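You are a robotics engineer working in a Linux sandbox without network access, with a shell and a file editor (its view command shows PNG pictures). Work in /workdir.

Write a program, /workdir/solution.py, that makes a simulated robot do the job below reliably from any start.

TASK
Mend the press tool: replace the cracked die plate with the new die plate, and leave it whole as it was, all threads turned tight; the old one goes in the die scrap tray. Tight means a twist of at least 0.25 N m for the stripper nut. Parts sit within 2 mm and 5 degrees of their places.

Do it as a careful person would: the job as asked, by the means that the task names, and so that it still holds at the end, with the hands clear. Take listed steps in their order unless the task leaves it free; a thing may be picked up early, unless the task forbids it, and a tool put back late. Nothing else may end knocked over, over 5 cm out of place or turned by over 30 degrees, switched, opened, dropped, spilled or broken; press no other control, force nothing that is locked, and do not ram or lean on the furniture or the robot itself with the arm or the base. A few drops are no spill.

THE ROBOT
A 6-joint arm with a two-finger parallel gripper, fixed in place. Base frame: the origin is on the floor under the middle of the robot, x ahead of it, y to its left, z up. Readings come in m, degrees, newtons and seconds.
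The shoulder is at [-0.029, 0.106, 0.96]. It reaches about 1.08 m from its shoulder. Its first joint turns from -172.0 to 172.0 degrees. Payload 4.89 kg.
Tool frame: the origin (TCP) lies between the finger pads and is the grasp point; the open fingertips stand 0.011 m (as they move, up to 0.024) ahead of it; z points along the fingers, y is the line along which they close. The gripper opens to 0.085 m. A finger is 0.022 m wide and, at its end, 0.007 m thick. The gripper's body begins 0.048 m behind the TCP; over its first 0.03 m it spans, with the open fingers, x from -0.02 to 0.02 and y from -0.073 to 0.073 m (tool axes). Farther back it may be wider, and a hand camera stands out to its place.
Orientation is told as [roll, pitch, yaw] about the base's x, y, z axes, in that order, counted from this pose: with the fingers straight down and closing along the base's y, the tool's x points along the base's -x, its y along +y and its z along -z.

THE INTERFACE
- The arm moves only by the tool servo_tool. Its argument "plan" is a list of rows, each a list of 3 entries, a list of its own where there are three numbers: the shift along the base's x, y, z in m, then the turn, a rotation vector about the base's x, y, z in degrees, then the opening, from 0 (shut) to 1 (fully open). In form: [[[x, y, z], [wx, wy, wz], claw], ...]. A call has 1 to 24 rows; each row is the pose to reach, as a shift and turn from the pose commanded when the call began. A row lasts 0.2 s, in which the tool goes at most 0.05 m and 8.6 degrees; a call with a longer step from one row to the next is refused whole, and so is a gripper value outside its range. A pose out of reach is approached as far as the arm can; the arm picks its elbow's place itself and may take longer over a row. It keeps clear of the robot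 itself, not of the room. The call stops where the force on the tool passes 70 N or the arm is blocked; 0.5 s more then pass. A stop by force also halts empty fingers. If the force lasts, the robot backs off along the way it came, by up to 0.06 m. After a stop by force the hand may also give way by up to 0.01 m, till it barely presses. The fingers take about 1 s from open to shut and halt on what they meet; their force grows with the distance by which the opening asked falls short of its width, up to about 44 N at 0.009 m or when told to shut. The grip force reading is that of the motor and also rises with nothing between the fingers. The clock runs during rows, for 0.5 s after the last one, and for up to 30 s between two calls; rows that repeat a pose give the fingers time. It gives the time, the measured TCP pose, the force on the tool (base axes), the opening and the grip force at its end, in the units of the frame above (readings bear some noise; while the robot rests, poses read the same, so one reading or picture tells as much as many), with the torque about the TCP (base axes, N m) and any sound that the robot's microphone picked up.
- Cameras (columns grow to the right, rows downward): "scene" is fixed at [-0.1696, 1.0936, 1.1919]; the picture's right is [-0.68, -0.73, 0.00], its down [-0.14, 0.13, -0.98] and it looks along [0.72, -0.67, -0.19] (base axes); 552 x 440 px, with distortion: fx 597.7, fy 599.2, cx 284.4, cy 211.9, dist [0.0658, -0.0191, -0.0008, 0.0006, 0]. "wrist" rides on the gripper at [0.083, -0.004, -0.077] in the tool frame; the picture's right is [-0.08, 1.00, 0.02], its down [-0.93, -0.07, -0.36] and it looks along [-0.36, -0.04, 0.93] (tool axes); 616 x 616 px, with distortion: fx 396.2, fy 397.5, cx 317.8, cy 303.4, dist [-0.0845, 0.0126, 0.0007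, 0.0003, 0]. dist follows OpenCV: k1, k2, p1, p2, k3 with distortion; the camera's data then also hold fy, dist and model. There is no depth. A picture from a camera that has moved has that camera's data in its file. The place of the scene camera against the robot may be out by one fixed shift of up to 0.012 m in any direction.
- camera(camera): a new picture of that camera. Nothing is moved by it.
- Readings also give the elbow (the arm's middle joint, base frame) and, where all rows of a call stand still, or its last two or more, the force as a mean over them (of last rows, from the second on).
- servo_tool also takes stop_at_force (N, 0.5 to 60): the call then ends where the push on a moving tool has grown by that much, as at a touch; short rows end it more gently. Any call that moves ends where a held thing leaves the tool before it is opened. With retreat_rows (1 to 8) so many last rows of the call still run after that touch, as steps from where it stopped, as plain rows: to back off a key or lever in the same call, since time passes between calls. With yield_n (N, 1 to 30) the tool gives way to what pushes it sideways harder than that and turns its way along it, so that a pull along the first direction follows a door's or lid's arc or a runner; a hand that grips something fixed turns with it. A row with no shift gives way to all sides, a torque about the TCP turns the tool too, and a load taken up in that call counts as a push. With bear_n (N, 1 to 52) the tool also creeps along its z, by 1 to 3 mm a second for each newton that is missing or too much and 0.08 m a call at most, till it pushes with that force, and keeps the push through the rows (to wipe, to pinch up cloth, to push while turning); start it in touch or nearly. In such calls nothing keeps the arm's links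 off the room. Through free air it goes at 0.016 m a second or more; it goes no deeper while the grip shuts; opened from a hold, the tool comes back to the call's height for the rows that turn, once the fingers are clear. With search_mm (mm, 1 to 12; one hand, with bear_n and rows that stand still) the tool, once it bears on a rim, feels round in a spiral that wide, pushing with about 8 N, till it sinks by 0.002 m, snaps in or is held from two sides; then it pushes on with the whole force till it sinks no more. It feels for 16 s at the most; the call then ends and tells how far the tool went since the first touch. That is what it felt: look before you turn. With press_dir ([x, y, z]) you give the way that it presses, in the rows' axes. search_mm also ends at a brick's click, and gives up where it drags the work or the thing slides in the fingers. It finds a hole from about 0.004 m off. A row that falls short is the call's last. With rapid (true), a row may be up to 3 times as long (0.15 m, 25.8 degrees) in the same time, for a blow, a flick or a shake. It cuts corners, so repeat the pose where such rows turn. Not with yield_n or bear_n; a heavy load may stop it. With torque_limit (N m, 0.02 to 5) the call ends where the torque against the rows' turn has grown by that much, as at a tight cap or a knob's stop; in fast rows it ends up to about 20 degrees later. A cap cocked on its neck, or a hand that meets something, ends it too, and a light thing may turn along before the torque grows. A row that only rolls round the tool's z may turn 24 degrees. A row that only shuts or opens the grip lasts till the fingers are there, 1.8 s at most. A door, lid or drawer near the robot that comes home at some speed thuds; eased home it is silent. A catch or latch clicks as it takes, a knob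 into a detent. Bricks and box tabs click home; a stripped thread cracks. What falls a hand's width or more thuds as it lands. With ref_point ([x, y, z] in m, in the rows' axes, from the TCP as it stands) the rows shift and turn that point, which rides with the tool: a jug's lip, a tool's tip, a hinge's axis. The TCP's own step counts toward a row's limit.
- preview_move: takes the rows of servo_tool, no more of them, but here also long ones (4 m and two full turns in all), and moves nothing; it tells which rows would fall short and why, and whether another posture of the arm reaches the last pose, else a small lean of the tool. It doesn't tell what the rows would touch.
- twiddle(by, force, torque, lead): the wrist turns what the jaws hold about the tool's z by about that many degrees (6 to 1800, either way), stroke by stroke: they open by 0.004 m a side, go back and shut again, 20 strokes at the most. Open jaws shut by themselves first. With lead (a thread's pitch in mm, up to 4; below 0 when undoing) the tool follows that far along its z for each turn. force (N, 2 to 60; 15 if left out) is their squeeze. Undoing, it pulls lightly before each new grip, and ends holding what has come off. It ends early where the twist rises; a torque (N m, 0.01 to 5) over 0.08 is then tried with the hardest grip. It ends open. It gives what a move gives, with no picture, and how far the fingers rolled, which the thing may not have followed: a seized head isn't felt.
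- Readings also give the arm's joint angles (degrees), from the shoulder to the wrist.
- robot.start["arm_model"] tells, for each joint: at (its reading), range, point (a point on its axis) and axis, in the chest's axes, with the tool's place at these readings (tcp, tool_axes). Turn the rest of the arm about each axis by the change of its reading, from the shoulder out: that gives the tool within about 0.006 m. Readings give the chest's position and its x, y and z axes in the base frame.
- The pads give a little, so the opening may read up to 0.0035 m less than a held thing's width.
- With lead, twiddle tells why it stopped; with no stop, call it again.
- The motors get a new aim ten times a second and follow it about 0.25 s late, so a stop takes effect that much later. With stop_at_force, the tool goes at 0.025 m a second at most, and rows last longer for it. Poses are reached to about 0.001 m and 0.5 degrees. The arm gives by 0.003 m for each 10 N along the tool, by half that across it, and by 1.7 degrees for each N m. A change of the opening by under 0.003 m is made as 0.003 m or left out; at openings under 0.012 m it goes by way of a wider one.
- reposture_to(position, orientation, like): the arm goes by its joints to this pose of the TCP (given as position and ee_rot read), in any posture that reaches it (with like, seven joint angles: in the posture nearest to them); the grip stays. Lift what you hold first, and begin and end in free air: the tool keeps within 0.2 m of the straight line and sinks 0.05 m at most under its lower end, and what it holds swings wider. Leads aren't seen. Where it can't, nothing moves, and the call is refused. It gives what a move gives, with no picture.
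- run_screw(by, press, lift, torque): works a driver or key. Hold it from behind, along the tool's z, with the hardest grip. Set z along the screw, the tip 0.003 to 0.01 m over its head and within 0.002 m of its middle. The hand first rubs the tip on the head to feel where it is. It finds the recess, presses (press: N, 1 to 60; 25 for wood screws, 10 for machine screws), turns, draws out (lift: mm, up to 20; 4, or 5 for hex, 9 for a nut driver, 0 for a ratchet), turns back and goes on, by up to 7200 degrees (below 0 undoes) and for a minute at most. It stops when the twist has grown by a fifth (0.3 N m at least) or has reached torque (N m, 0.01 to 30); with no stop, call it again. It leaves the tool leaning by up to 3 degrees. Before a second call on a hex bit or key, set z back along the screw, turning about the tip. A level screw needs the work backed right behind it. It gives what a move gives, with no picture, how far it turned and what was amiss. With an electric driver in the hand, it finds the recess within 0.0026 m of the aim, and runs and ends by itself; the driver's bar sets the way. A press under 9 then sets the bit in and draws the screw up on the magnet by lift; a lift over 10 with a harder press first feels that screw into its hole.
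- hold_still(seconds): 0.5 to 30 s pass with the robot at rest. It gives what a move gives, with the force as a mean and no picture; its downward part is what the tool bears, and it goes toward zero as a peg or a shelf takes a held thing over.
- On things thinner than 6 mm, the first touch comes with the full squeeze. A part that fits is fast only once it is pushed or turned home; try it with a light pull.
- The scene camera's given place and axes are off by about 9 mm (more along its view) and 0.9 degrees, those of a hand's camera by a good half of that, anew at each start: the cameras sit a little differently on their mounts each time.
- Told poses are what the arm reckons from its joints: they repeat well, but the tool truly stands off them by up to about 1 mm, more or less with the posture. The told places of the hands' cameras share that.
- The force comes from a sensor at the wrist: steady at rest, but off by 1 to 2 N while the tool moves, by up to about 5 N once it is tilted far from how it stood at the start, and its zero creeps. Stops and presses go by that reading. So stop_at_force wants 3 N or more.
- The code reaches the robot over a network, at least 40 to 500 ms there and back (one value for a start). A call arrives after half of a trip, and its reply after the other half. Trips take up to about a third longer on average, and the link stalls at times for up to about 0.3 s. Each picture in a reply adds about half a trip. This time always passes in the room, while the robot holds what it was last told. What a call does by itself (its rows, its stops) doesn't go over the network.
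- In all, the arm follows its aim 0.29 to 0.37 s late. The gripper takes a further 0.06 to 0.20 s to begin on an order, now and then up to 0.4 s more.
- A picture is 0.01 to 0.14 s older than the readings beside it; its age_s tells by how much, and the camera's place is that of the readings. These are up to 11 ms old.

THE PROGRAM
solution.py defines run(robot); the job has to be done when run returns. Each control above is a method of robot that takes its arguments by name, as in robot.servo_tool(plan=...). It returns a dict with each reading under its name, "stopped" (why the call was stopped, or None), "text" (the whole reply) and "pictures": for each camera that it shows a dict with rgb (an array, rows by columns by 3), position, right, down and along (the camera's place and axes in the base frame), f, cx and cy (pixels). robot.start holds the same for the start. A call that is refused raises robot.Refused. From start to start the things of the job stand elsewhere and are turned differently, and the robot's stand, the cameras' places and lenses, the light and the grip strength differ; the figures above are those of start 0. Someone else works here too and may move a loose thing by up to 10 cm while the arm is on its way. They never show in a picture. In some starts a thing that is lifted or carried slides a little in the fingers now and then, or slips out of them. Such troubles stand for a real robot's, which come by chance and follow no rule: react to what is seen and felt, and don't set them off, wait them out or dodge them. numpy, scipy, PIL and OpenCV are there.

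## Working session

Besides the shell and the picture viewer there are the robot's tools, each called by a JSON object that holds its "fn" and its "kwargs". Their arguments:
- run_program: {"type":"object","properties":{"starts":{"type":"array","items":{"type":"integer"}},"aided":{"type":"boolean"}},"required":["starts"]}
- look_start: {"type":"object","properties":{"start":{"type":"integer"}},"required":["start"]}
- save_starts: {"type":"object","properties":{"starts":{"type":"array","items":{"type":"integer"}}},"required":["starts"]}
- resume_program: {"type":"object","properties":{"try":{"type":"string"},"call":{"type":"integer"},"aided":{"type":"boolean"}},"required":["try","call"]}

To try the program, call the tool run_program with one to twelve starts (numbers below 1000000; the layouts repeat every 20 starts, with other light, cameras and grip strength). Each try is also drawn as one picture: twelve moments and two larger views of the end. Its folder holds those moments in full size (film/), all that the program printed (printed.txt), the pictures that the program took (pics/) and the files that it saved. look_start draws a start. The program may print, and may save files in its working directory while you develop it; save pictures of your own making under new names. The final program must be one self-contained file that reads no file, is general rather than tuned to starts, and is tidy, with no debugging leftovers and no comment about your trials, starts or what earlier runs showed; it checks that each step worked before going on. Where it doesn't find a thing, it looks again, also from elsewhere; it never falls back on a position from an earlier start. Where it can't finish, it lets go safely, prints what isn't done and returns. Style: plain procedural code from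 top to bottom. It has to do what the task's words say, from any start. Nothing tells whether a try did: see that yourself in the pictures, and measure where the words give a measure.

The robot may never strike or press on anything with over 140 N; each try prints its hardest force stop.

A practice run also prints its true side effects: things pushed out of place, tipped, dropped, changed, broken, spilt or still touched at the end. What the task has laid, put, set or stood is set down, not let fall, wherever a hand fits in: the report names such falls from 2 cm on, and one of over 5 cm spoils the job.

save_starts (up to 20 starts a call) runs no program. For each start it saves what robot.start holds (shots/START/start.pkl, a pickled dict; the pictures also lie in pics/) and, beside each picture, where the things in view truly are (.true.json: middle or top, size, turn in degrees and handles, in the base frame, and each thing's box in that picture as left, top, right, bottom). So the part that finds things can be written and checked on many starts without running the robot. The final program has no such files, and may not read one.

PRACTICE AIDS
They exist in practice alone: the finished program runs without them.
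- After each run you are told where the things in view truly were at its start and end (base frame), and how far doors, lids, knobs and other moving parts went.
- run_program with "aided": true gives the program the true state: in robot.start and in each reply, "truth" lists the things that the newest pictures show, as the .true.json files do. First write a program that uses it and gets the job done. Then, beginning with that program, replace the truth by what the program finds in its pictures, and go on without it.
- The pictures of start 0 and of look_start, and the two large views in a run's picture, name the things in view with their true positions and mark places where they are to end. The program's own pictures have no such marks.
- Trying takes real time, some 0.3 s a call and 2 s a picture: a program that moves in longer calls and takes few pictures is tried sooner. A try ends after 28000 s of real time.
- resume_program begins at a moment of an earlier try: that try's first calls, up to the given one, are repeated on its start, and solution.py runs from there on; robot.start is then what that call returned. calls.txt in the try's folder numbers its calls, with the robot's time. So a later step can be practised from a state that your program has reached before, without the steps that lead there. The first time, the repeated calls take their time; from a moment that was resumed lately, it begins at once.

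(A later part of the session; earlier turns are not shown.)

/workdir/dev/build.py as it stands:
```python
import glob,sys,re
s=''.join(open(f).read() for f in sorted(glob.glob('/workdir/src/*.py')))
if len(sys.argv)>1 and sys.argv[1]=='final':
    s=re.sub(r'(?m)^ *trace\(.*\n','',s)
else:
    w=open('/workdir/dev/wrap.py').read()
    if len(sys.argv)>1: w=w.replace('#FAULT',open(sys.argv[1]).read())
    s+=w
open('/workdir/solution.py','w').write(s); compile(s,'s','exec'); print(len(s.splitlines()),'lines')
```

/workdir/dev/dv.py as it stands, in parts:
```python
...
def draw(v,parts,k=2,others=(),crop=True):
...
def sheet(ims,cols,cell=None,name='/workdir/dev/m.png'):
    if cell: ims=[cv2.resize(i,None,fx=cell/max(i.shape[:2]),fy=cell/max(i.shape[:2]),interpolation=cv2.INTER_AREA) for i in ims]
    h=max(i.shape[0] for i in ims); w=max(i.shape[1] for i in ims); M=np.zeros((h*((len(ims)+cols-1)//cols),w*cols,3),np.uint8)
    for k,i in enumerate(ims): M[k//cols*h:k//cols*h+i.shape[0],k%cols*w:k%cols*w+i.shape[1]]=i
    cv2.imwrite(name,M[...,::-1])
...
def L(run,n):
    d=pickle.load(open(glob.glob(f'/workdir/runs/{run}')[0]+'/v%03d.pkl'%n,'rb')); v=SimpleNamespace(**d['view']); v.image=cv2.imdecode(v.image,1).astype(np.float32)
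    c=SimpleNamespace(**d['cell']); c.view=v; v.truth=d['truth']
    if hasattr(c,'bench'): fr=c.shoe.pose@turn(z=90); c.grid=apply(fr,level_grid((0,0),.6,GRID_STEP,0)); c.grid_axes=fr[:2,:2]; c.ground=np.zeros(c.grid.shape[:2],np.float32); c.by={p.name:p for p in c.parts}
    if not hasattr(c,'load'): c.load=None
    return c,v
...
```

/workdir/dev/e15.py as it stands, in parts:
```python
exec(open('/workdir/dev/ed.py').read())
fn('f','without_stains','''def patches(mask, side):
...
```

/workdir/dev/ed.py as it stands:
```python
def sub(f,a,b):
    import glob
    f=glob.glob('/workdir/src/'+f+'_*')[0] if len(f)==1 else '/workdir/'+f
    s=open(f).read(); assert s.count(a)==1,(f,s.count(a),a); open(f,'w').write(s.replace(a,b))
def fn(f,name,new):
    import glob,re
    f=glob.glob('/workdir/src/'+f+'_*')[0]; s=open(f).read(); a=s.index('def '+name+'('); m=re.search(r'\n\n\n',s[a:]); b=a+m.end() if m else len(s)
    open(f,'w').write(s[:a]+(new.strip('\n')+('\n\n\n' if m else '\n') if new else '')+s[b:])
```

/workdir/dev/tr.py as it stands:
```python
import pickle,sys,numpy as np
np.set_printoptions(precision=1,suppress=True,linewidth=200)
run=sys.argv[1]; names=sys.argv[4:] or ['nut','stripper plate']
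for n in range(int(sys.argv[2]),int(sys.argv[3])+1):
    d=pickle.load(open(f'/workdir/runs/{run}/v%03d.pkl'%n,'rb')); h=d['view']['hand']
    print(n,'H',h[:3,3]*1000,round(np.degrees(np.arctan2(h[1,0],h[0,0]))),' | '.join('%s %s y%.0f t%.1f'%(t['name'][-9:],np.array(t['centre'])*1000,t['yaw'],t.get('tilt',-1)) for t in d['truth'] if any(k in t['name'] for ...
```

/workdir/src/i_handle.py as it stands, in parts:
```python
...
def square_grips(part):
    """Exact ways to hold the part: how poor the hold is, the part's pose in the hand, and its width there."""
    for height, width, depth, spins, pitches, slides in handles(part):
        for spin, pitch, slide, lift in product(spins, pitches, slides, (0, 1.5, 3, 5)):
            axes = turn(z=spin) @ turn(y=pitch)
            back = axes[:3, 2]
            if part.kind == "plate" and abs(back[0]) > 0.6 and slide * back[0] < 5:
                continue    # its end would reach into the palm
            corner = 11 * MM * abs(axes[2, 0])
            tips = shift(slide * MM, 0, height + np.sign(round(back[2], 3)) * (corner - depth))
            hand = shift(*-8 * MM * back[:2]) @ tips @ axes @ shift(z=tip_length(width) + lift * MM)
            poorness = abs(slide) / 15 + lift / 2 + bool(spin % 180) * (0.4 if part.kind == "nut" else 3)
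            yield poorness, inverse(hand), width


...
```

```bash
cd /workdir && sed -n '221,262p' runs/030_start116/log.txt | sed -E 's/stopped in row ([0-9]+): the force on the tool changed.*/STOP\1/' | cut -c1-190 | grep -v "follow.*\(shoe\|plate\)"; n=$(sed -n '225,233p' runs/030_start116/log.txt | grep -o "follow v[0-9]*" | tail -1 | tr -dc 0-9); echo $n; python dev/tr.py 030_start116 $n $((n+1)) nut shoe; cat > dev/t33.py <<E
exec(open('/workdir/dev/dv.py').read())
ims=[]
for k in ($n,$n+1):
    c,v=L('030_start116',k); ims.append(draw(v,[c.by['right nut']],1,crop=False))
sheet(ims,2)
E
python dev/t33.py
```

```text
[445|1384] gripped right nut 0.813 [-0.   -0.15 -0.93]
[446|1386] pick right nut 0.023 48.3 (0.1s)
[447|1389]   * servo_tool {} [0.7323, 0.1351, 0.8495] [0.2, 0.0, 58.2] F [-0.8, 0.5, -0.1] M [-0.1, -0.14, -0.01] o 0.0 stopped in row 11: the held thing left the tool; the commanded pose is
[447|1389] MISHAP right nut it slipped out of the fingers
[451|1395] follow v79 right nut False 0.071 [732.34 135.08 818.48] y58.2 t0.2 (0.0s)
[454|1407] near 80 right nut 0.978 0.977 [713.94 154.25 757.32] 0.0
[454|1407] search v79 right nut (True, 1) True 0.978 [713.94 154.25 744.7 ] y115.0 t0.0 (10.3s)
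[460|1428] follow v82 right nut True 0.951 [713.96 154.05 744.7 ] y115.0 t0.0 (0.0s)
[460|1428] best_grip right nut [703.51 154.97 783.91] y-5.0 t30.0 hold [-10.52  -0.   -39.2 ] y120.0 t30.0 0.024 False (0.1s)
[466|1440] align [ 0.29 -0.57 -0.21] [-0.01 -0.1   0.2 ] (0.0s)
[467|1442]   * servo_tool {} [0.7017, 0.1554, 0.7866] [0.0, -30.0, -4.8] F [-2.2, 2.2, -0.1] M [-0.25, -0.29, -0.12] o 0.0 stopped in row 1: the force on the tool passed its limit at 70 N (t
[467|1442] MISHAP right nut the fingers did not shut on it
[472|1453] follow v83 right nut False 0.202 [713.96 154.05 744.7 ] y115.0 t0.0 (0.0s)
[474|1461] near 84 right nut 0.829 0.895 [715.38 163.27 757.47] 26.785
[474|1461] search v83 right nut (True, 1) False False [713.96 154.05 744.7 ] y115.0 t0.0 (10.9s)
[478|1481] near 86 right nut 0.842 0.914 [715.68 164.26 757.33] 28.209
[478|1481] search v85 right nut (True, 2) True 0.889 [721.28 162.2  746.21] y159.8 t28.2 (11.7s)
[482|1496] follow v88 right nut True 0.929 [721.33 161.72 746.21] y160.0 t28.2 (0.0s)
[482|1496] best_grip right nut [701.95 163.01 780.98] y73.7 t31.7 hold [ -4.97   0.   -39.51] y90.0 t15.0 0.024 False (0.1s)
[488|1510] align [-0.35  0.19 -0.08] [0.14 0.11 0.06] (0.0s)
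[490|1512] gripped right nut 0.609 [ 0.   -0.29  1.05]
[491|1513] pick right nut 0.023 48.1 (0.1s)
[493|1517] hold right nut 0.824 False [ 1.22  0.03 -1.73] [-0.2   1.97  0.06]
[496|1522] align [0.04 0.89 0.2 ] [ 0.08 -0.01 -0.  ] (0.0s)
[497|1524]   * servo_tool {'stop_at_force': 5} [0.6735, 0.2548, 0.7824] [0.3, -16.8, 18.4] F [-1.7, 1.1, 0.1] M [-0.11, -0.34, -0.05] o 0.023 STOP12
[497|1524] lower right nut -1.835 goal [681.23 257.47 744.7 ] y18.4 t0.0 (0.0s)
[504|1539] follow v92 right nut True 0.986 [678.92 256.64 744.7 ] y18.4 t0.0 (0.0s)
[504|1539] best_grip right nut [678.92 256.64 774.79] y18.4 t0.0 hold [  0.     0.   -30.09] y0.0 t0.0 0.024 False (0.2s)
[512|1552] gripped right nut 0.849 [-0.  -0.1 -1. ]
[513|1554] pick right nut 0.023 47.6 (0.1s)
[515|1559] hold right nut 0.962 True [0.  0.  0.1] [-0. -0.  0.]
[517|1563]   * servo_tool {'stop_at_force': 6} [0.7655, 0.1106, 0.8376] [0.1, 0.0, 78.4] F [-0.3, 0.2, 0.7] M [0.01, -0.03, 0.02] o 0.023 STOP8
[517|1563] lower right nut 7.844 goal [765.43 110.19 798.77] y78.4 t0.0 (0.0s)
[518|1566]   * servo_tool {'bear_n': 8, 'torque_limit': 0.15} [0.7655, 0.1105, 0.8371] [0.1, -0.1, -41.4] F [-2.1, 0.1, 6.9] M [-0.01, -0.05, 0.02] o 0.023    
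[519|1568]   * servo_tool {'stop_at_force': 4} [0.7655, 0.1105, 0.8371] [0.0, -0.1, -41.5] F [-1.1, 0.2, 0.0] M [-0.05, -0.1, 0.0] o 0.023 STOP7
[521|1571] held_fast True [-1.7, 0.2, -0.5] (0.0s)
82
82 H [714.1 153.6 854.7] -65 ipper nut [778. 172. 808.] y-120 t0.0 | ipper nut [714. 155. 754.] y-147 t0.0 | die shoe [772. 142. 794.] y-102 t0.0
83 H [714.6 154.5 904.6] -65 ipper nut [778. 172. 808.] y-120 t0.0 | ipper nut [717. 164. 757.] y-124 t31.0 | die shoe [772. 142. 794.] y-102 t0.0
```

View /workdir/dev/m.png

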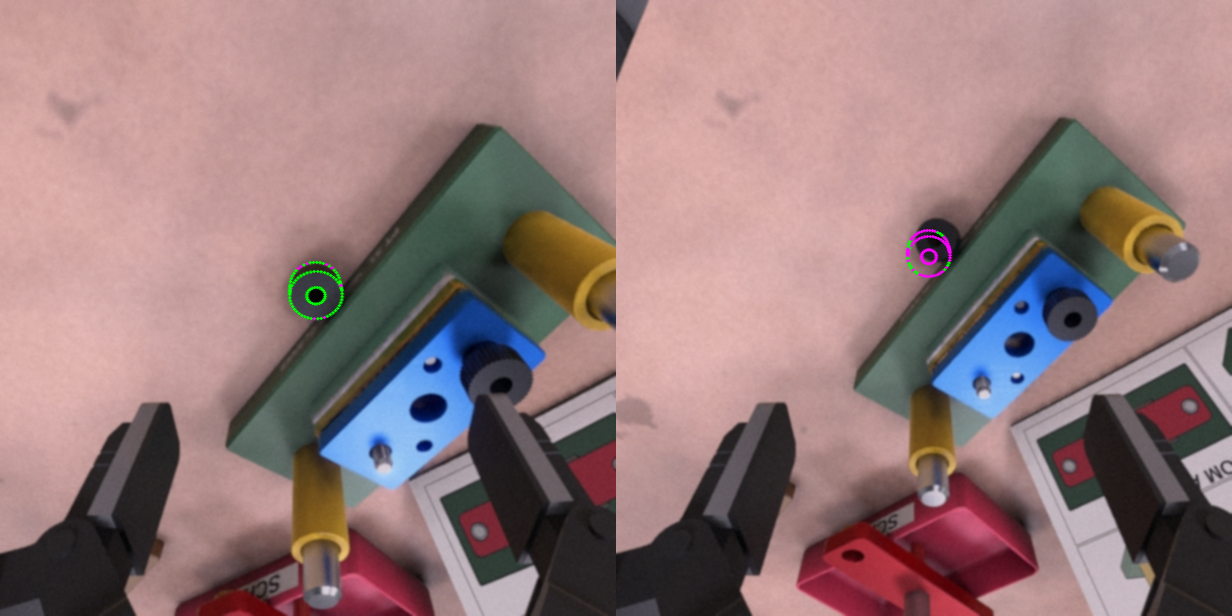

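```bash
cd /workdir && cat > dev/e16.py <<'E'
exec(open('/workdir/dev/ed.py').read())
sub('i','''                continue    # its end would reach into the palm
''','''                continue    # its end would reach into the palm
            if part.kind == "nut" and pitch and lift > 2:
                continue    # it would be squeezed out
''')
E
python dev/e16.py; grep "follow.*die shoe True\|done\|MISHAP" runs/030_start112/log.txt | sed -E 's/^\[([0-9]+)\|[0-9]+\] follow.* y(\S+) .*/\2/; s/.*done (.*) \(.*/[\1]/; s/.*MISHAP.*/!/' | tr '\n' ' '
```

```text
-92.5 [punch bolster aside] -92.6 [right nut aside] -92.2 [left nut aside] -91.6 [stripper plate aside] -91.6 [guide plate aside] -91.6 [cracked die plate aside] -91.6 -91.5 -91.6 [new die plate press] -91.6 ! -91.6 -91.6 -91.6 -91.6 ! -91.6 -91.6 -91.5 -91.5 [guide plate press] -91.5 -91.5 -91.5 [stripper plate press] -91.5 -91.5 -93.5 [left nut press] -93.5 -93.6 -97.3 [right nut press] -97.3 -97.2 [punch bolster press] ! -97.2 [cracked die plate tray] 
```

```bash
cd /workdir && sed -n 40,200p src/c_vision.py; cat src/d_search.py
```

```text
    pixels = project(view, points)
    seen = ((pixels > 3) & (pixels < np.array(view.image.shape[1::-1]) - 4)).all(axis=1)
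    screens = [(part.solids, frame_of(part)) for part in others]
    if view.opening is not None:
        screens.append((finger_solids(view.opening, spare), view.hand))
    for solids, frame in screens:
        back = inverse(frame)
        seen[seen] = ~hidden_by(solids, apply(back, eye_of(view)), apply(back, points[seen]))
    return seen


def match_edges(view, part, others, reach):
    """Look for the part's edges within reach pixels of where its pose puts them."""
    frame = frame_of(part)
    eye = apply(inverse(frame), eye_of(view))
    spacing = (1.5 if part.kind == "nut" else 3) * MM
    points, tangents = edges_of(part.solids, eye, spacing)
    total = len(points)
    seen = in_sight(view, apply(frame, points), others)
    if seen.sum() < 12:
        return None
    points, tangents = points[seen], tangents[seen]
    pixels = project(view, apply(frame, points))
    along = project(view, apply(frame, points + 0.1 * MM * tangents)) - pixels
    along /= np.linalg.norm(along, axis=1, keepdims=True) + 1e-12
    normals = along[:, ::-1] * [1, -1]
    offsets = np.arange(-reach - 1.5, reach + 1.6, 0.5)
    probes = pixels[:, None] + offsets[:, None] * normals[:, None]
    left, middle, right = (colours_at(view, probes + k * along[:, None]) for k in (-1, 0, 1))
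    profile = (left + middle + right) / 3
    slope = np.linalg.norm(profile[:, 4:] - profile[:, :-4], axis=2) / 2
    askew = np.linalg.norm(right - left, axis=2)[:, 3:-3] / 2
    before, here, after = slope[:, :-2], slope[:, 1:-1], slope[:, 2:]
    peak = (here >= before) & (here > after) & (here > 2.5) & (here > 1.5 * askew)
    where = offsets[3:-3] + 0.25 * (before - after) / np.minimum(before - 2 * here + after, -1e-6)
    merit = np.where(peak, np.sqrt(here) * np.exp(-(offsets[3:-3] / reach) ** 2), 0)
    best = np.arange(len(points)), merit.argmax(axis=1)
    strength = np.where(merit[best] > 0, here[best], 0)
    offset = np.where(strength > 0, where[best], 0)
    return SimpleNamespace(view=view, points=points, normals=normals, offset=offset, share=len(points) / total,
                           targets=pixels + offset[:, None] * normals, trust=np.minimum(strength / 6, 1))


def freedom(move=(0, 0, 0), lean=(0, 0, 0), stretch=0.0, scale=0.0, camera=(0, 0, 0, 0, 0, 0)):
    """How far a fit may change the pose (mm, degrees), the size and the camera's mount."""
    return np.array([*move, *lean, stretch, stretch, stretch, scale, *camera], float)


def small_motion(values):
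    return shift(*(MM * values[:3])) @ turn(*values[3:6])


def fit(views, part, free, others=(), reaches=(8, 5, 3, 2, 2), axes=shift()):
    """Move the part along and about the axes until its edges lie on those of the pictures; returns how well."""
    pivot = placed(axes, middle_of(part))
    rest, size, mount = inverse(pivot) @ part.pose, part.size, views[0].mount
    active = np.flatnonzero(free)

    def unpack(weights):
        values = np.zeros(len(free))
        values[active] = weights * free[active]
        return (pivot @ small_motion(values) @ rest, size * (1 + values[6:9] + values[9]),
                mount @ small_motion(values[10:]))

    def errors(weights, matches):
        new_pose, new_size, new_mount = unpack(weights)
        return np.concatenate([((project(m.view, apply(new_pose, m.points * new_size), new_mount) - m.targets)
                                * m.normals).sum(axis=1) for m in matches])

    weights = np.zeros(len(active))
    for reach in reaches:
        matches = [m for m in (match_edges(view, part, others, reach) for view in views) if m]
        if not matches:
            return 0.0
        trust = np.concatenate([m.trust for m in matches])
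        error = errors(weights, matches)
        slopes = np.column_stack([(errors(weights + d, matches) - error) / 1e-3 for d in 1e-3 * np.eye(len(active))])
        step = np.zeros(len(active))
        for width in (1.0, 0.6, 0.4, 0.25, 0.25):
            weighted = slopes.T * trust / (1 + ((error + slopes @ step) / (width * reach)) ** 2) ** 2 / reach
            step = -np.linalg.solve(weighted @ slopes + np.eye(len(active)), weighted @ error + weights)
        weights += step
        part.pose, part.size, new_mount = unpack(weights)
        for view in views:
            view.mount = new_mount
    return agreement(views, part, others)


def agreement(views, part, others=()):
    """The share of the part's edges that the pictures show at their places; 0 if too few are in sight.

    Parallel lines alone do not make a part: the edges that run across the others have to be there too.
    """
    matches = [m for m in (match_edges(view, part, others, 2.5) for view in views) if m]
    if not matches or max(m.share for m in matches) < (0.18 if part.kind in ("shoe", "tray") else 0.45):
        return 0.0
    shares = []
    for m in matches:
        shown = m.trust * ramp(np.abs(m.offset), 2.2, 1.0)
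        across = (m.normals @ np.linalg.eigh(m.normals.T @ m.normals)[1][:, 0]) ** 2
        shares.append(min(shown.mean(), np.average(shown, weights=across + 0.01) + 0.3))
    return float(np.average(shares, weights=[len(m.points) for m in matches]))


# ---------------------------------------------------------------- searching

def best_of(rated):
    """Of pairs of a score and a thing, the one with the highest score."""
    return max(rated, key=lambda entry: entry[0], default=(0, None))


def ramp(values, low, high):
    return np.clip((values - low) / (high - low), 0, 1)


def tint(colours, name):
    """How well colours answer to a name, from 0 to 1."""
    red, green, blue = np.moveaxis(colours + 4, -1, 0)
    if name == "red":
        return ramp(red / green, 1.45, 1.75)
    if name == "green":
        return ramp(green / red, 0.98, 1.1) * ramp(green / blue, 0.9, 1.0)
    if name == "yellow":
        return ramp(green / blue, 1.7, 2.6) * ramp(red / green, 2.3, 1.9)
    if name == "black":
        return ramp(colours.max(axis=-1), 150, 110)
    bluish = ramp(blue / red, 1.5, 1.9)
    return bluish if name == "blue" else 1 - bluish


def level_grid(centre, half, step, z):
    ticks = np.arange(-half, half, step)
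    x, y = np.meshgrid(centre[0] + ticks, centre[1] + ticks, indexing="ij")
    return np.stack([x, y, np.full_like(x, z)], axis=-1)


def top_view(view, grid):
    """The picture laid onto a level grid: colours, edge strength, edge direction and where it is valid."""
    colours = colours_at(view, project(view, grid))
    valid = in_sight(view, grid.reshape(-1, 3), spare=3).reshape(grid.shape[:2])
    dx, dy = (cv2.Sobel(colours, cv2.CV_32F, *order, scale=1 / 8) for order in ((0, 1), (1, 0)))
    tensor = ((dx + 1j * dy) ** 2).sum(axis=2)
    return colours, np.sqrt(np.abs(tensor)), np.angle(tensor) / 2, valid


def template(view, part, pose, z, step):
    """Where the part's edges and its plain face fall on a grid at height z, as rows of (layer, i, j).

    The third result tells how much farther the part has to move than its likeness on the grid.
    """
    eye, frame, solid = eye_of(view), frame_of(part, pose), part.solids[0]

    def cast(points):
        points = apply(frame, points)
        return (eye + (points - eye) * (z - eye[2]) / (points[:, 2:] - eye[2]) - pose[:3, 3])[:, :2] / step

    local_eye = apply(inverse(frame), eye)
    if abs(pose[2, 2]) > 0.6:
        top = solid[6] if pose[2, 2] > 0 else solid[5]
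        points, tangents = edges_of(part.solids[:1], np.array([0, 0, 9 * pose[2, 2]]), 3 * step)
        face = contour(0, 0, 0.82 * solid[2], 0.75 * solid[3], 0.7 * solid[4], 6 * step)[0]
        face = np.c_[face, np.full(len(face), top)]
    else:
        points, tangents = edges_of(part.solids, local_eye, 3 * step)
        face = 0.7 * points[::4] + 0.3 * points.mean(axis=0)
    spots = cast(points)
    along = cast(points + MM * tangents) - spots
    layers = np.round(np.arctan2(along[:, 0], -along[:, 1]) / (np.pi / 8)) % 8
    return (np.round(np.c_[layers, spots]).astype(int), np.round(np.c_[np.full(len(face), 8), cast(face)]).astype(int),
            (eye[2] - apply(frame, points)[:, 2].mean()) / (eye[2] - z))


def likely_poses(view, part, poses, half):
    """Slide the part, in each of the poses, up to half metres over the picture; the best matches first."""
    radius = np.hypot(*part.solids[0][2:4])
    step, rim, usual = max(radius / 27, MM), 55, poses[len(poses) // 2]
    centre, z = usual[:3, 3], apply(frame_of(part, usual), corners(part.solids[0]))[:, 2].max()
    grid = level_grid(centre, half + rim * step, step, z)
    colours, strength, direction, valid = top_view(view, grid)
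    edges = ramp(strength, 2, 10)
    layers = [edges * np.maximum(np.cos(2 * direction - k * np.pi / 4), 0) ** 2 for k in range(8)]
    layers = [cv2.GaussianBlur(cv2.dilate(layer, np.ones((3, 3))), (0, 0), 0.8) for layer in layers]
    layers.append(tint(colours, part.colour) * (1 - ramp(strength, 6, 30) / 2))
    layers = np.where(valid, layers, 0.3).astype(np.float32)
    size = len(grid) - 2 * rim

    def mean_of(probes):
        total = np.zeros((size, size), np.float32)
        for layer, i, j in np.clip(probes, -rim, rim) + [0, rim, rim]:
            total += layers[layer, i:i + size, j:j + size]
        return total / len(probes)

    found = []
    for pose in poses:
        edge_probes, face_probes, gearing = template(view, part, pose, z, step)
        score = mean_of(edge_probes) * mean_of(face_probes)
        for _ in range(5):
            i, j = np.unravel_index(score.argmax(), score.shape)
            if score[i, j] < 0.3:
                break
            found.append((score[i, j], shift(*gearing * (grid[i + rim, j + rim] - centre)[:2]) @ pose))
            score[max(i - 15, 0):i + 15, max(j - 15, 0):j + 15] = 0
    best = []
    for _, pose in sorted(found, key=lambda entry: -entry[0])[:200]:
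        if sum(gap(pose, better) < 8 * step for better in best) < 2:
            best.append(pose)
    return best


def spot_press(view):
    """Roughly where a distant picture shows the press: a red bar on yellow posts over blue and green."""
    marks = {"red": [(x, 0, 90) for x in (-85, -60, -30, 30, 60, 85)],
             "yellow": [(x, 0, z) for x in (-78, 78) for z in (35, 50)],
             "blue": [(x, y, 52) for x in (-40, 0, 40) for y in (-20, 20)],
             "green": [(x, y, 15) for x in (-90, -30, 30, 90) for y in (-38, 38)]}
    grid = level_grid(ARM_AXIS, 1.0, 0.01, BENCH_GUESS)
    found = []
    for yaw in range(0, 180, 15):
        score = 1.0
        for colour, points in marks.items():
            shares = [tint(colours_at(view, project(view, grid + offset)), colour)
                      for offset in apply(turn(z=yaw), MM * np.array(points))]
            score = score * (np.mean(shares, axis=0) + 0.1)
        found.append((score.max(), grid.reshape(-1, 3)[score.argmax()]))
    return best_of(found)[1]
```

```bash
cd /workdir && python dev/build.py
```

```text
1698 lines
```

{"fn": "run_program", "kwargs": {"starts": [118,119,120,121,122,123,124,125,138,139,141,145], "aided": true}}

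```text
start 118: the program ran to its end; ended at 2028 s after 635 calls; force stops 0; side effects: none; picture: runs/031_start118/film.png
truly, at the start (base frame, m): new die plate middle [0.676, 0.349, 0.747], turned -59.0 degrees; strip guide plate middle [0.792, 0.483, 0.779], turned -77.0 degrees; stripper plate middle [0.792, 0.483, 0.788], turned -77.0 degrees; stop collar middle [0.776, 0.557, 0.788], turned -77.0 degrees; stop collar middle [0.808, 0.41, 0.788], turned -77.0 degrees; punch bolster middle [0.792, 0.483, 0.825], turned -77.0 degrees; stripper nut middle [0.785, 0.512, 0.801], turned -77.0 degrees; stripper nut middle [0.798, 0.454, 0.801], turned -77.0 degrees; cracked die plate middle [0.792, 0.483, 0.769], turned -77.0 degrees; die scrap tray top [0.915, 0.168, 0.744], turned -85.0 degrees
truly, at the end (base frame, m): new die plate middle [0.792, 0.483, 0.769], turned -77.0 degrees; strip guide plate middle [0.792, 0.483, 0.779], turned -77.0 degrees; stripper plate middle [0.792, 0.483, 0.788], turned -78.0 degrees; stop collar middle [0.776, 0.557, 0.788], turned -77.0 degrees; stop collar middle [0.809, 0.41, 0.788], turned -77.0 degrees; punch bolster middle [0.792, 0.483, 0.825], turned -77.0 degrees; stripper nut middle [0.786, 0.512, 0.801], turned 74.0 degrees; stripper nut middle [0.799, 0.454, 0.801], turned 58.0 degrees; cracked die plate middle [0.915, 0.168, 0.751], turned -84.0 degrees; die scrap tray top [0.915, 0.168, 0.744], turned -85.0 degrees; die scrap tray middle [0.915, 0.168, 0.757], turned -85.0 degrees; die shoe middle [0.792, 0.483, 0.788], turned -77.0 degrees; leaflet middle [1.142, 0.528, 0.864], turned -95.0 degrees
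The stripper plate: it slipped out of the fingers.
The guide plate: it slipped out of the fingers.
The guide plate: it slipped out of the fingers.
The press tool is mended and the cracked die plate is in the scrap tray.

start 119: the program ran to its end; ended at 1560 s after 478 calls; force stops 0; side effects: none; picture: runs/031_start119/film.png
truly, at the start (base frame, m): new die plate middle [0.588, 0.349, 0.742], turned -71.0 degrees; strip guide plate middle [0.659, 0.523, 0.774], turned -65.0 degrees; stripper plate middle [0.659, 0.523, 0.782], turned -65.0 degrees; stop collar middle [0.628, 0.59, 0.782], turned -65.0 degrees; stop collar middle [0.691, 0.456, 0.782], turned -65.0 degrees; punch bolster middle [0.659, 0.523, 0.818], turned -65.0 degrees; stripper nut middle [0.647, 0.55, 0.795], turned -65.0 degrees; stripper nut middle [0.672, 0.496, 0.795], turned -65.0 degrees; cracked die plate middle [0.659, 0.523, 0.763], turned -65.0 degrees; die scrap tray top [0.757, 0.213, 0.739], turned -101.0 degrees; die scrap tray middle [0.757, 0.213, 0.752], turned -101.0 degrees
truly, at the end (base frame, m): new die plate middle [0.659, 0.523, 0.763], turned -65.0 degrees; strip guide plate middle [0.66, 0.523, 0.774], turned -65.0 degrees; stripper plate middle [0.659, 0.523, 0.782], turned -65.0 degrees; stop collar middle [0.629, 0.59, 0.782], turned -63.0 degrees; stop collar middle [0.691, 0.455, 0.782], turned -65.0 degrees; punch bolster middle [0.66, 0.523, 0.818], turned -65.0 degrees; stripper nut middle [0.647, 0.55, 0.795], turned 25.0 degrees; stripper nut middle [0.672, 0.496, 0.795], turned 19.0 degrees; cracked die plate middle [0.757, 0.214, 0.746], turned -101.0 degrees; die scrap tray top [0.757, 0.213, 0.739], turned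 -101.0 degrees; die scrap tray middle [0.757, 0.213, 0.752], turned -101.0 degrees; die shoe middle [0.66, 0.523, 0.782], turned -65.0 degrees
The guide plate: the fingers did not shut on it.
The press tool is mended and the cracked die plate is in the scrap tray.

start 120: the program ran to its end; ended at 1489 s after 442 calls; force stops 0; side effects: none; picture: runs/031_start120/film.png
truly, at the start (base frame, m): new die plate middle [0.66, 0.2, 0.749], turned -97.0 degrees; strip guide plate middle [0.754, 0.397, 0.78], turned -103.0 degrees; stripper plate middle [0.754, 0.397, 0.789], turned -103.0 degrees; stop collar middle [0.771, 0.47, 0.789], turned -103.0 degrees; stop collar middle [0.737, 0.325, 0.789], turned -103.0 degrees; punch bolster middle [0.754, 0.397, 0.825], turned -103.0 degrees; stripper nut middle [0.761, 0.426, 0.802], turned -103.0 degrees; stripper nut middle [0.748, 0.369, 0.802], turned -103.0 degrees; cracked die plate middle [0.754, 0.397, 0.77], turned -103.0 degrees
truly, at the end (base frame, m): new die plate middle [0.754, 0.396, 0.77], turned -103.0 degrees; strip guide plate middle [0.754, 0.397, 0.78], turned -103.0 degrees; stripper plate middle [0.753, 0.396, 0.789], turned -103.0 degrees; stop collar middle [0.77, 0.469, 0.789], turned -103.0 degrees; stop collar middle [0.737, 0.324, 0.789], turned -103.0 degrees; punch bolster middle [0.754, 0.397, 0.825], turned -103.0 degrees; stripper nut middle [0.76, 0.425, 0.802], turned 12.0 degrees; stripper nut middle [0.747, 0.368, 0.802], turned 9.0 degrees; cracked die plate middle [0.806, 0.095, 0.753], turned -102.0 degrees; die scrap tray top [0.805, 0.095, 0.746], turned -101.0 degrees; die scrap tray middle [0.805, 0.095, 0.759], turned -101.0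 degrees; die shoe middle [0.754, 0.396, 0.789], turned -103.0 degrees; leaflet middle [1.012, 0.383, 0.877], turned -86.0 degrees
The press tool is mended and the cracked die plate is in the scrap tray.

start 121: the program ran to its end; ended at 1745 s after 488 calls; force stops 0; side effects: none; picture: runs/031_start121/film.png
truly, at the start (base frame, m): new die plate middle [0.584, 0.145, 0.746], turned -143.0 degrees; strip guide plate middle [0.694, 0.372, 0.779], turned -92.0 degrees; stripper plate middle [0.694, 0.372, 0.787], turned -92.0 degrees; stop collar middle [0.697, 0.449, 0.788], turned -92.0 degrees; stop collar middle [0.692, 0.295, 0.788], turned -92.0 degrees; punch bolster middle [0.694, 0.372, 0.825], turned -92.0 degrees; stripper nut middle [0.695, 0.403, 0.801], turned -92.0 degrees; stripper nut middle [0.693, 0.342, 0.801], turned -92.0 degrees; cracked die plate middle [0.694, 0.372, 0.768], turned -92.0 degrees; die shoe middle [0.694, 0.372, 0.788], turned -92.0 degrees
truly, at the end (base frame, m): new die plate middle [0.693, 0.373, 0.768], turned -91.0 degrees; strip guide plate middle [0.693, 0.373, 0.779], turned -92.0 degrees; stripper plate middle [0.693, 0.373, 0.787], turned -92.0 degrees; stop collar middle [0.695, 0.45, 0.788], turned -92.0 degrees; stop collar middle [0.691, 0.296, 0.788], turned -92.0 degrees; punch bolster middle [0.693, 0.373, 0.825], turned -92.0 degrees; stripper nut middle [0.694, 0.403, 0.801], turned -10.0 degrees; stripper nut middle [0.692, 0.342, 0.801], turned -96.0 degrees; cracked die plate middle [0.809, 0.07, 0.75], turned -80.0 degrees; die scrap tray top [0.808, 0.07, 0.744], turned -80.0 degrees; die scrap tray middle [0.808, 0.07, 0.758], turned -80.0 degrees;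 die shoe middle [0.693, 0.373, 0.788], turned -92.0 degrees; leaflet middle [0.957, 0.44, 0.883], turned -96.0 degrees
The press tool is mended and the cracked die plate is in the scrap tray.

start 122: the program ran to its end; ended at 1560 s after 457 calls; force stops 0; side effects: none; picture: runs/031_start122/film.png
truly, at the start (base frame, m): new die plate middle [0.67, 0.283, 0.746], turned 89.0 degrees; strip guide plate middle [0.802, 0.381, 0.781], turned -97.0 degrees; stripper plate middle [0.802, 0.381, 0.791], turned -97.0 degrees; stop collar middle [0.812, 0.464, 0.791], turned -97.0 degrees; stop collar middle [0.792, 0.298, 0.791], turned -97.0 degrees; punch bolster middle [0.802, 0.381, 0.832], turned -97.0 degrees; stripper nut middle [0.806, 0.414, 0.806], turned -97.0 degrees; stripper nut middle [0.798, 0.348, 0.806], turned -97.0 degrees; cracked die plate middle [0.802, 0.381, 0.769], turned -97.0 degrees; die scrap tray top [0.88, 0.106, 0.742], turned -59.0 degrees
truly, at the end (base frame, m): new die plate middle [0.798, 0.38, 0.769], turned 83.0 degrees; strip guide plate middle [0.798, 0.379, 0.781], turned -96.0 degrees; stripper plate middle [0.799, 0.379, 0.791], turned -96.0 degrees; stop collar middle [0.808, 0.463, 0.791], turned -96.0 degrees; stop collar middle [0.79, 0.297, 0.791], turned -96.0 degrees; punch bolster middle [0.799, 0.379, 0.832], turned -96.0 degrees; stripper nut middle [0.802, 0.413, 0.806], turned -94.0 degrees; stripper nut middle [0.795, 0.346, 0.806], turned -96.0 degrees; cracked die plate middle [0.881, 0.104, 0.75], turned -59.0 degrees; die scrap tray top [0.88, 0.106, 0.742], turned -59.0 degrees; die scrap tray middle [0.88, 0.106, 0.755], turned -59.0 degrees; die shoe middle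 [0.799, 0.38, 0.791], turned -96.0 degrees; leaflet middle [1.045, 0.469, 0.868], turned -106.0 degrees
The press tool is mended and the cracked die plate is in the scrap tray.

start 123: the program ran to its end; ended at 1603 s after 491 calls; force stops 0; side effects: none; picture: runs/031_start123/film.png
truly, at the start (base frame, m): new die plate middle [0.677, -0.014, 0.756], turned 81.0 degrees; strip guide plate middle [0.879, 0.129, 0.791], turned -93.0 degrees; stripper plate middle [0.879, 0.129, 0.8], turned -93.0 degrees; stop collar middle [0.882, 0.211, 0.8], turned -93.0 degrees; stop collar middle [0.875, 0.046, 0.8], turned -93.0 degrees; punch bolster middle [0.879, 0.129, 0.841], turned -93.0 degrees; stripper nut middle [0.88, 0.161, 0.815], turned -93.0 degrees; stripper nut middle [0.877, 0.096, 0.815], turned -93.0 degrees; cracked die plate middle [0.879, 0.129, 0.779], turned -93.0 degrees; die scrap tray top [0.696, -0.18, 0.752], turned -174.0 degrees
truly, at the end (base frame, m): new die plate middle [0.879, 0.129, 0.779], turned 88.0 degrees; strip guide plate middle [0.879, 0.128, 0.791], turned -93.0 degrees; stripper plate middle [0.879, 0.129, 0.8], turned -93.0 degrees; stop collar middle [0.882, 0.211, 0.8], turned -93.0 degrees; stop collar middle [0.875, 0.046, 0.8], turned -93.0 degrees; punch bolster middle [0.879, 0.129, 0.841], turned -93.0 degrees; stripper nut middle [0.88, 0.161, 0.815], turned -8.0 degrees; stripper nut middle [0.877, 0.096, 0.815], turned -175.0 degrees; cracked die plate middle [0.694, -0.18, 0.76], turned 6.0 degrees; die scrap tray top [0.696, -0.18, 0.752], turned -174.0 degrees; die scrap tray middle [0.696, -0.18, 0.765], turned -174.0 degrees; die shoe middle [0.879, 0.129, 0.8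], turned -93.0 degrees
The press tool is mended and the cracked die plate is in the scrap tray.

start 124: the program ran to its end; ended at 1471 s after 429 calls; force stops 0; side effects: none; picture: runs/031_start124/film.png
truly, at the start (base frame, m): new die plate middle [0.584, -0.229, 0.744], turned 62.0 degrees; strip guide plate middle [0.77, 0.1, 0.775], turned -85.0 degrees; stripper plate middle [0.77, 0.1, 0.783], turned -85.0 degrees; stop collar middle [0.763, 0.173, 0.783], turned -85.0 degrees; stop collar middle [0.777, 0.027, 0.783], turned -85.0 degrees; punch bolster middle [0.77, 0.1, 0.819], turned -85.0 degrees; stripper nut middle [0.767, 0.129, 0.796], turned -85.0 degrees; stripper nut middle [0.773, 0.071, 0.796], turned -85.0 degrees; cracked die plate middle [0.77, 0.1, 0.764], turned -85.0 degrees; die scrap tray top [0.723, -0.149, 0.741], turned -83.0 degrees; die scrap tray middle [0.723, -0.149, 0.754], turned -83.0 degrees
truly, at the end (base frame, m): new die plate middle [0.77, 0.1, 0.764], turned 95.0 degrees; strip guide plate middle [0.77, 0.1, 0.775], turned -85.0 degrees; stripper plate middle [0.77, 0.1, 0.783], turned -85.0 degrees; stop collar middle [0.763, 0.173, 0.783], turned -86.0 degrees; stop collar middle [0.777, 0.027, 0.783], turned -83.0 degrees; punch bolster middle [0.77, 0.1, 0.819], turned -85.0 degrees; stripper nut middle [0.767, 0.129, 0.796], turned -122.0 degrees; stripper nut middle [0.773, 0.071, 0.796], turned -130.0 degrees; cracked die plate middle [0.723, -0.149, 0.748], turned -84.0 degrees; die scrap tray top [0.723, -0.149, 0.741], turned -83.0 degrees; die scrap tray middle [0.723, -0.149, 0.754], turned -83.0 degrees; die shoe middle [0.77, 0.1, 0.783], turned -85.0 degrees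; leaflet middle [1.094, 0.013, 0.862], turned -95.0 degrees
The press tool is mended and the cracked die plate is in the scrap tray.

start 125: the program ran to its end; ended at 1583 s after 482 calls; force stops 0; side effects: none; picture: runs/031_start125/film.png
truly, at the start (base frame, m): new die plate middle [0.626, -0.204, 0.745], turned -142.0 degrees; strip guide plate middle [0.718, -0.315, 0.776], turned -164.0 degrees; stripper plate middle [0.718, -0.315, 0.784], turned -164.0 degrees; stop collar middle [0.788, -0.296, 0.784], turned -164.0 degrees; stop collar middle [0.649, -0.335, 0.784], turned -164.0 degrees; punch bolster middle [0.718, -0.315, 0.82], turned -164.0 degrees; stripper nut middle [0.746, -0.307, 0.797], turned -164.0 degrees; stripper nut middle [0.691, -0.323, 0.797], turned -164.0 degrees; cracked die plate middle [0.718, -0.315, 0.766], turned -164.0 degrees; die scrap tray top [0.515, -0.482, 0.743], turned -37.0 degrees; die scrap tray middle [0.515, -0.482, 0.755], turned -37.0 degrees
truly, at the end (base frame, m): new die plate middle [0.72, -0.312, 0.766], turned -164.0 degrees; strip guide plate middle [0.72, -0.312, 0.776], turned -164.0 degrees; stripper plate middle [0.72, -0.312, 0.784], turned -164.0 degrees; stop collar middle [0.79, -0.292, 0.784], turned -164.0 degrees; stop collar middle [0.65, -0.332, 0.784], turned -165.0 degrees; punch bolster middle [0.72, -0.312, 0.82], turned -164.0 degrees; stripper nut middle [0.747, -0.304, 0.797], turned -82.0 degrees; stripper nut middle [0.692, -0.32, 0.797], turned 84.0 degrees; cracked die plate middle [0.514, -0.482, 0.749], turned 144.0 degrees; die scrap tray top [0.515, -0.482, 0.743], turned -37.0 degrees; die scrap tray middle [0.515, -0.482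, 0.755], turned -37.0 degrees; die shoe middle [0.72, -0.312, 0.784], turned -164.0 degrees
The press tool is mended and the cracked die plate is in the scrap tray.

start 138: the program ran to its end; ended at 1938 s after 539 calls; force stops 0; side effects: none; picture: runs/031_start138/film.png
truly, at the start (base frame, m): new die plate middle [0.675, 0.35, 0.747], turned -59.0 degrees; strip guide plate middle [0.792, 0.484, 0.779], turned -77.0 degrees; stripper plate middle [0.792, 0.484, 0.788], turned -77.0 degrees; stop collar middle [0.775, 0.557, 0.788], turned -77.0 degrees; stop collar middle [0.808, 0.41, 0.788], turned -77.0 degrees; punch bolster middle [0.792, 0.484, 0.825], turned -77.0 degrees; stripper nut middle [0.785, 0.513, 0.801], turned -77.0 degrees; stripper nut middle [0.798, 0.454, 0.801], turned -77.0 degrees; cracked die plate middle [0.792, 0.484, 0.769], turned -77.0 degrees; die scrap tray top [0.915, 0.169, 0.744], turned -85.0 degrees
truly, at the end (base frame, m): new die plate middle [0.791, 0.482, 0.769], turned -78.0 degrees; strip guide plate middle [0.791, 0.482, 0.779], turned -79.0 degrees; stripper plate middle [0.791, 0.482, 0.788], turned -79.0 degrees; stop collar middle [0.776, 0.556, 0.788], turned -78.0 degrees; stop collar middle [0.806, 0.409, 0.788], turned -78.0 degrees; punch bolster middle [0.791, 0.482, 0.825], turned -79.0 degrees; stripper nut middle [0.785, 0.512, 0.801], turned 47.0 degrees; stripper nut middle [0.797, 0.453, 0.801], turned 74.0 degrees; cracked die plate middle [0.915, 0.169, 0.751], turned -84.0 degrees; die scrap tray top [0.915, 0.169, 0.744], turned -85.0 degrees; die scrap tray middle [0.915, 0.169, 0.757], turned -85.0 degrees; die shoe middle [0.791, 0.482, 0.788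], turned -78.0 degrees; leaflet middle [1.141, 0.529, 0.864], turned -95.0 degrees
The stripper plate: the fingers did not shut on it.
The press tool is mended and the cracked die plate is in the scrap tray.

start 139: the program ran to its end; ended at 1830 s after 530 calls; force stops 0; side effects: none; picture: runs/031_start139/film.png
truly, at the start (base frame, m): new die plate middle [0.588, 0.349, 0.742], turned -71.0 degrees; strip guide plate middle [0.659, 0.523, 0.774], turned -65.0 degrees; stripper plate middle [0.659, 0.523, 0.782], turned -65.0 degrees; stop collar middle [0.628, 0.59, 0.782], turned -65.0 degrees; stop collar middle [0.691, 0.456, 0.782], turned -65.0 degrees; punch bolster middle [0.659, 0.523, 0.818], turned -65.0 degrees; stripper nut middle [0.647, 0.55, 0.795], turned -65.0 degrees; stripper nut middle [0.672, 0.496, 0.795], turned -65.0 degrees; cracked die plate middle [0.659, 0.523, 0.763], turned -65.0 degrees; die scrap tray top [0.757, 0.213, 0.739], turned -101.0 degrees; die scrap tray middle [0.757, 0.213, 0.752], turned -101.0 degrees
truly, at the end (base frame, m): new die plate middle [0.66, 0.523, 0.763], turned -65.0 degrees; strip guide plate middle [0.66, 0.523, 0.774], turned -65.0 degrees; stripper plate middle [0.66, 0.523, 0.782], turned -65.0 degrees; stop collar middle [0.628, 0.591, 0.782], turned -64.0 degrees; stop collar middle [0.691, 0.455, 0.782], turned -65.0 degrees; punch bolster middle [0.66, 0.523, 0.818], turned -65.0 degrees; stripper nut middle [0.647, 0.55, 0.795], turned -7.0 degrees; stripper nut middle [0.672, 0.496, 0.795], turned -11.0 degrees; cracked die plate middle [0.758, 0.213, 0.746], turned -101.0 degrees; die scrap tray top [0.759, 0.214, 0.739], turned -101.0 degrees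; die scrap tray middle [0.759, 0.214, 0.752], turned -101.0 degrees; die shoe middle [0.66, 0.523, 0.782], turned -65.0 degrees
The left nut: its thread does not catch.
The press tool is mended and the cracked die plate is in the scrap tray.

start 141: the program ran to its end; ended at 1611 s after 486 calls; force stops 0; side effects: none; picture: runs/031_start141/film.png
truly, at the start (base frame, m): new die plate middle [0.584, 0.145, 0.746], turned -143.0 degrees; strip guide plate middle [0.694, 0.372, 0.779], turned -92.0 degrees; stripper plate middle [0.694, 0.372, 0.787], turned -92.0 degrees; stop collar middle [0.697, 0.449, 0.788], turned -92.0 degrees; stop collar middle [0.692, 0.296, 0.788], turned -92.0 degrees; punch bolster middle [0.694, 0.372, 0.825], turned -92.0 degrees; stripper nut middle [0.695, 0.403, 0.801], turned -92.0 degrees; stripper nut middle [0.693, 0.342, 0.801], turned -92.0 degrees; cracked die plate middle [0.694, 0.372, 0.768], turned -92.0 degrees; die scrap tray top [0.807, 0.07, 0.744], turned -80.0 degrees; die shoe middle [0.694, 0.372, 0.788], turned -92.0 degrees
truly, at the end (base frame, m): new die plate middle [0.694, 0.37, 0.768], turned -92.0 degrees; strip guide plate middle [0.694, 0.37, 0.779], turned -92.0 degrees; stripper plate middle [0.694, 0.37, 0.787], turned -92.0 degrees; stop collar middle [0.697, 0.447, 0.788], turned -91.0 degrees; stop collar middle [0.691, 0.293, 0.788], turned -92.0 degrees; punch bolster middle [0.694, 0.37, 0.825], turned -92.0 degrees; stripper nut middle [0.695, 0.4, 0.801], turned -10.0 degrees; stripper nut middle [0.693, 0.339, 0.801], turned -117.0 degrees; cracked die plate middle [0.808, 0.072, 0.75], turned -80.0 degrees; die scrap tray top [0.807, 0.07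, 0.744], turned -80.0 degrees; die scrap tray middle [0.807, 0.07, 0.758], turned -80.0 degrees; die shoe middle [0.694, 0.37, 0.788], turned -92.0 degrees; leaflet middle [0.957, 0.44, 0.883], turned -96.0 degrees
The press tool is mended and the cracked die plate is in the scrap tray.

start 145: the program ran to its end; ended at 1587 s after 454 calls; force stops 0; side effects: none; picture: runs/031_start145/film.png
truly, at the start (base frame, m): new die plate middle [0.626, -0.204, 0.745], turned -142.0 degrees; strip guide plate middle [0.718, -0.315, 0.776], turned -164.0 degrees; stripper plate middle [0.718, -0.315, 0.784], turned -164.0 degrees; stop collar middle [0.788, -0.296, 0.784], turned -164.0 degrees; stop collar middle [0.649, -0.335, 0.784], turned -164.0 degrees; punch bolster middle [0.718, -0.315, 0.82], turned -164.0 degrees; stripper nut middle [0.746, -0.307, 0.797], turned -164.0 degrees; stripper nut middle [0.691, -0.323, 0.797], turned -164.0 degrees; cracked die plate middle [0.718, -0.315, 0.766], turned -164.0 degrees; die scrap tray top [0.515, -0.482, 0.743], turned -37.0 degrees
truly, at the end (base frame, m): new die plate middle [0.718, -0.315, 0.766], turned -164.0 degrees; strip guide plate middle [0.718, -0.315, 0.776], turned -164.0 degrees; stripper plate middle [0.718, -0.315, 0.784], turned -164.0 degrees; stop collar middle [0.788, -0.295, 0.784], turned -153.0 degrees; stop collar middle [0.649, -0.335, 0.784], turned -157.0 degrees; punch bolster middle [0.718, -0.315, 0.82], turned -164.0 degrees; stripper nut middle [0.746, -0.307, 0.797], turned 86.0 degrees; stripper nut middle [0.69, -0.323, 0.797], turned 75.0 degrees; cracked die plate middle [0.515, -0.482, 0.749], turned 144.0 degrees; die scrap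 tray top [0.515, -0.482, 0.743], turned -37.0 degrees; die scrap tray middle [0.515, -0.482, 0.755], turned -37.0 degrees; die shoe middle [0.718, -0.315, 0.784], turned -164.0 degrees
The press tool is mended and the cracked die plate is in the scrap tray.
```

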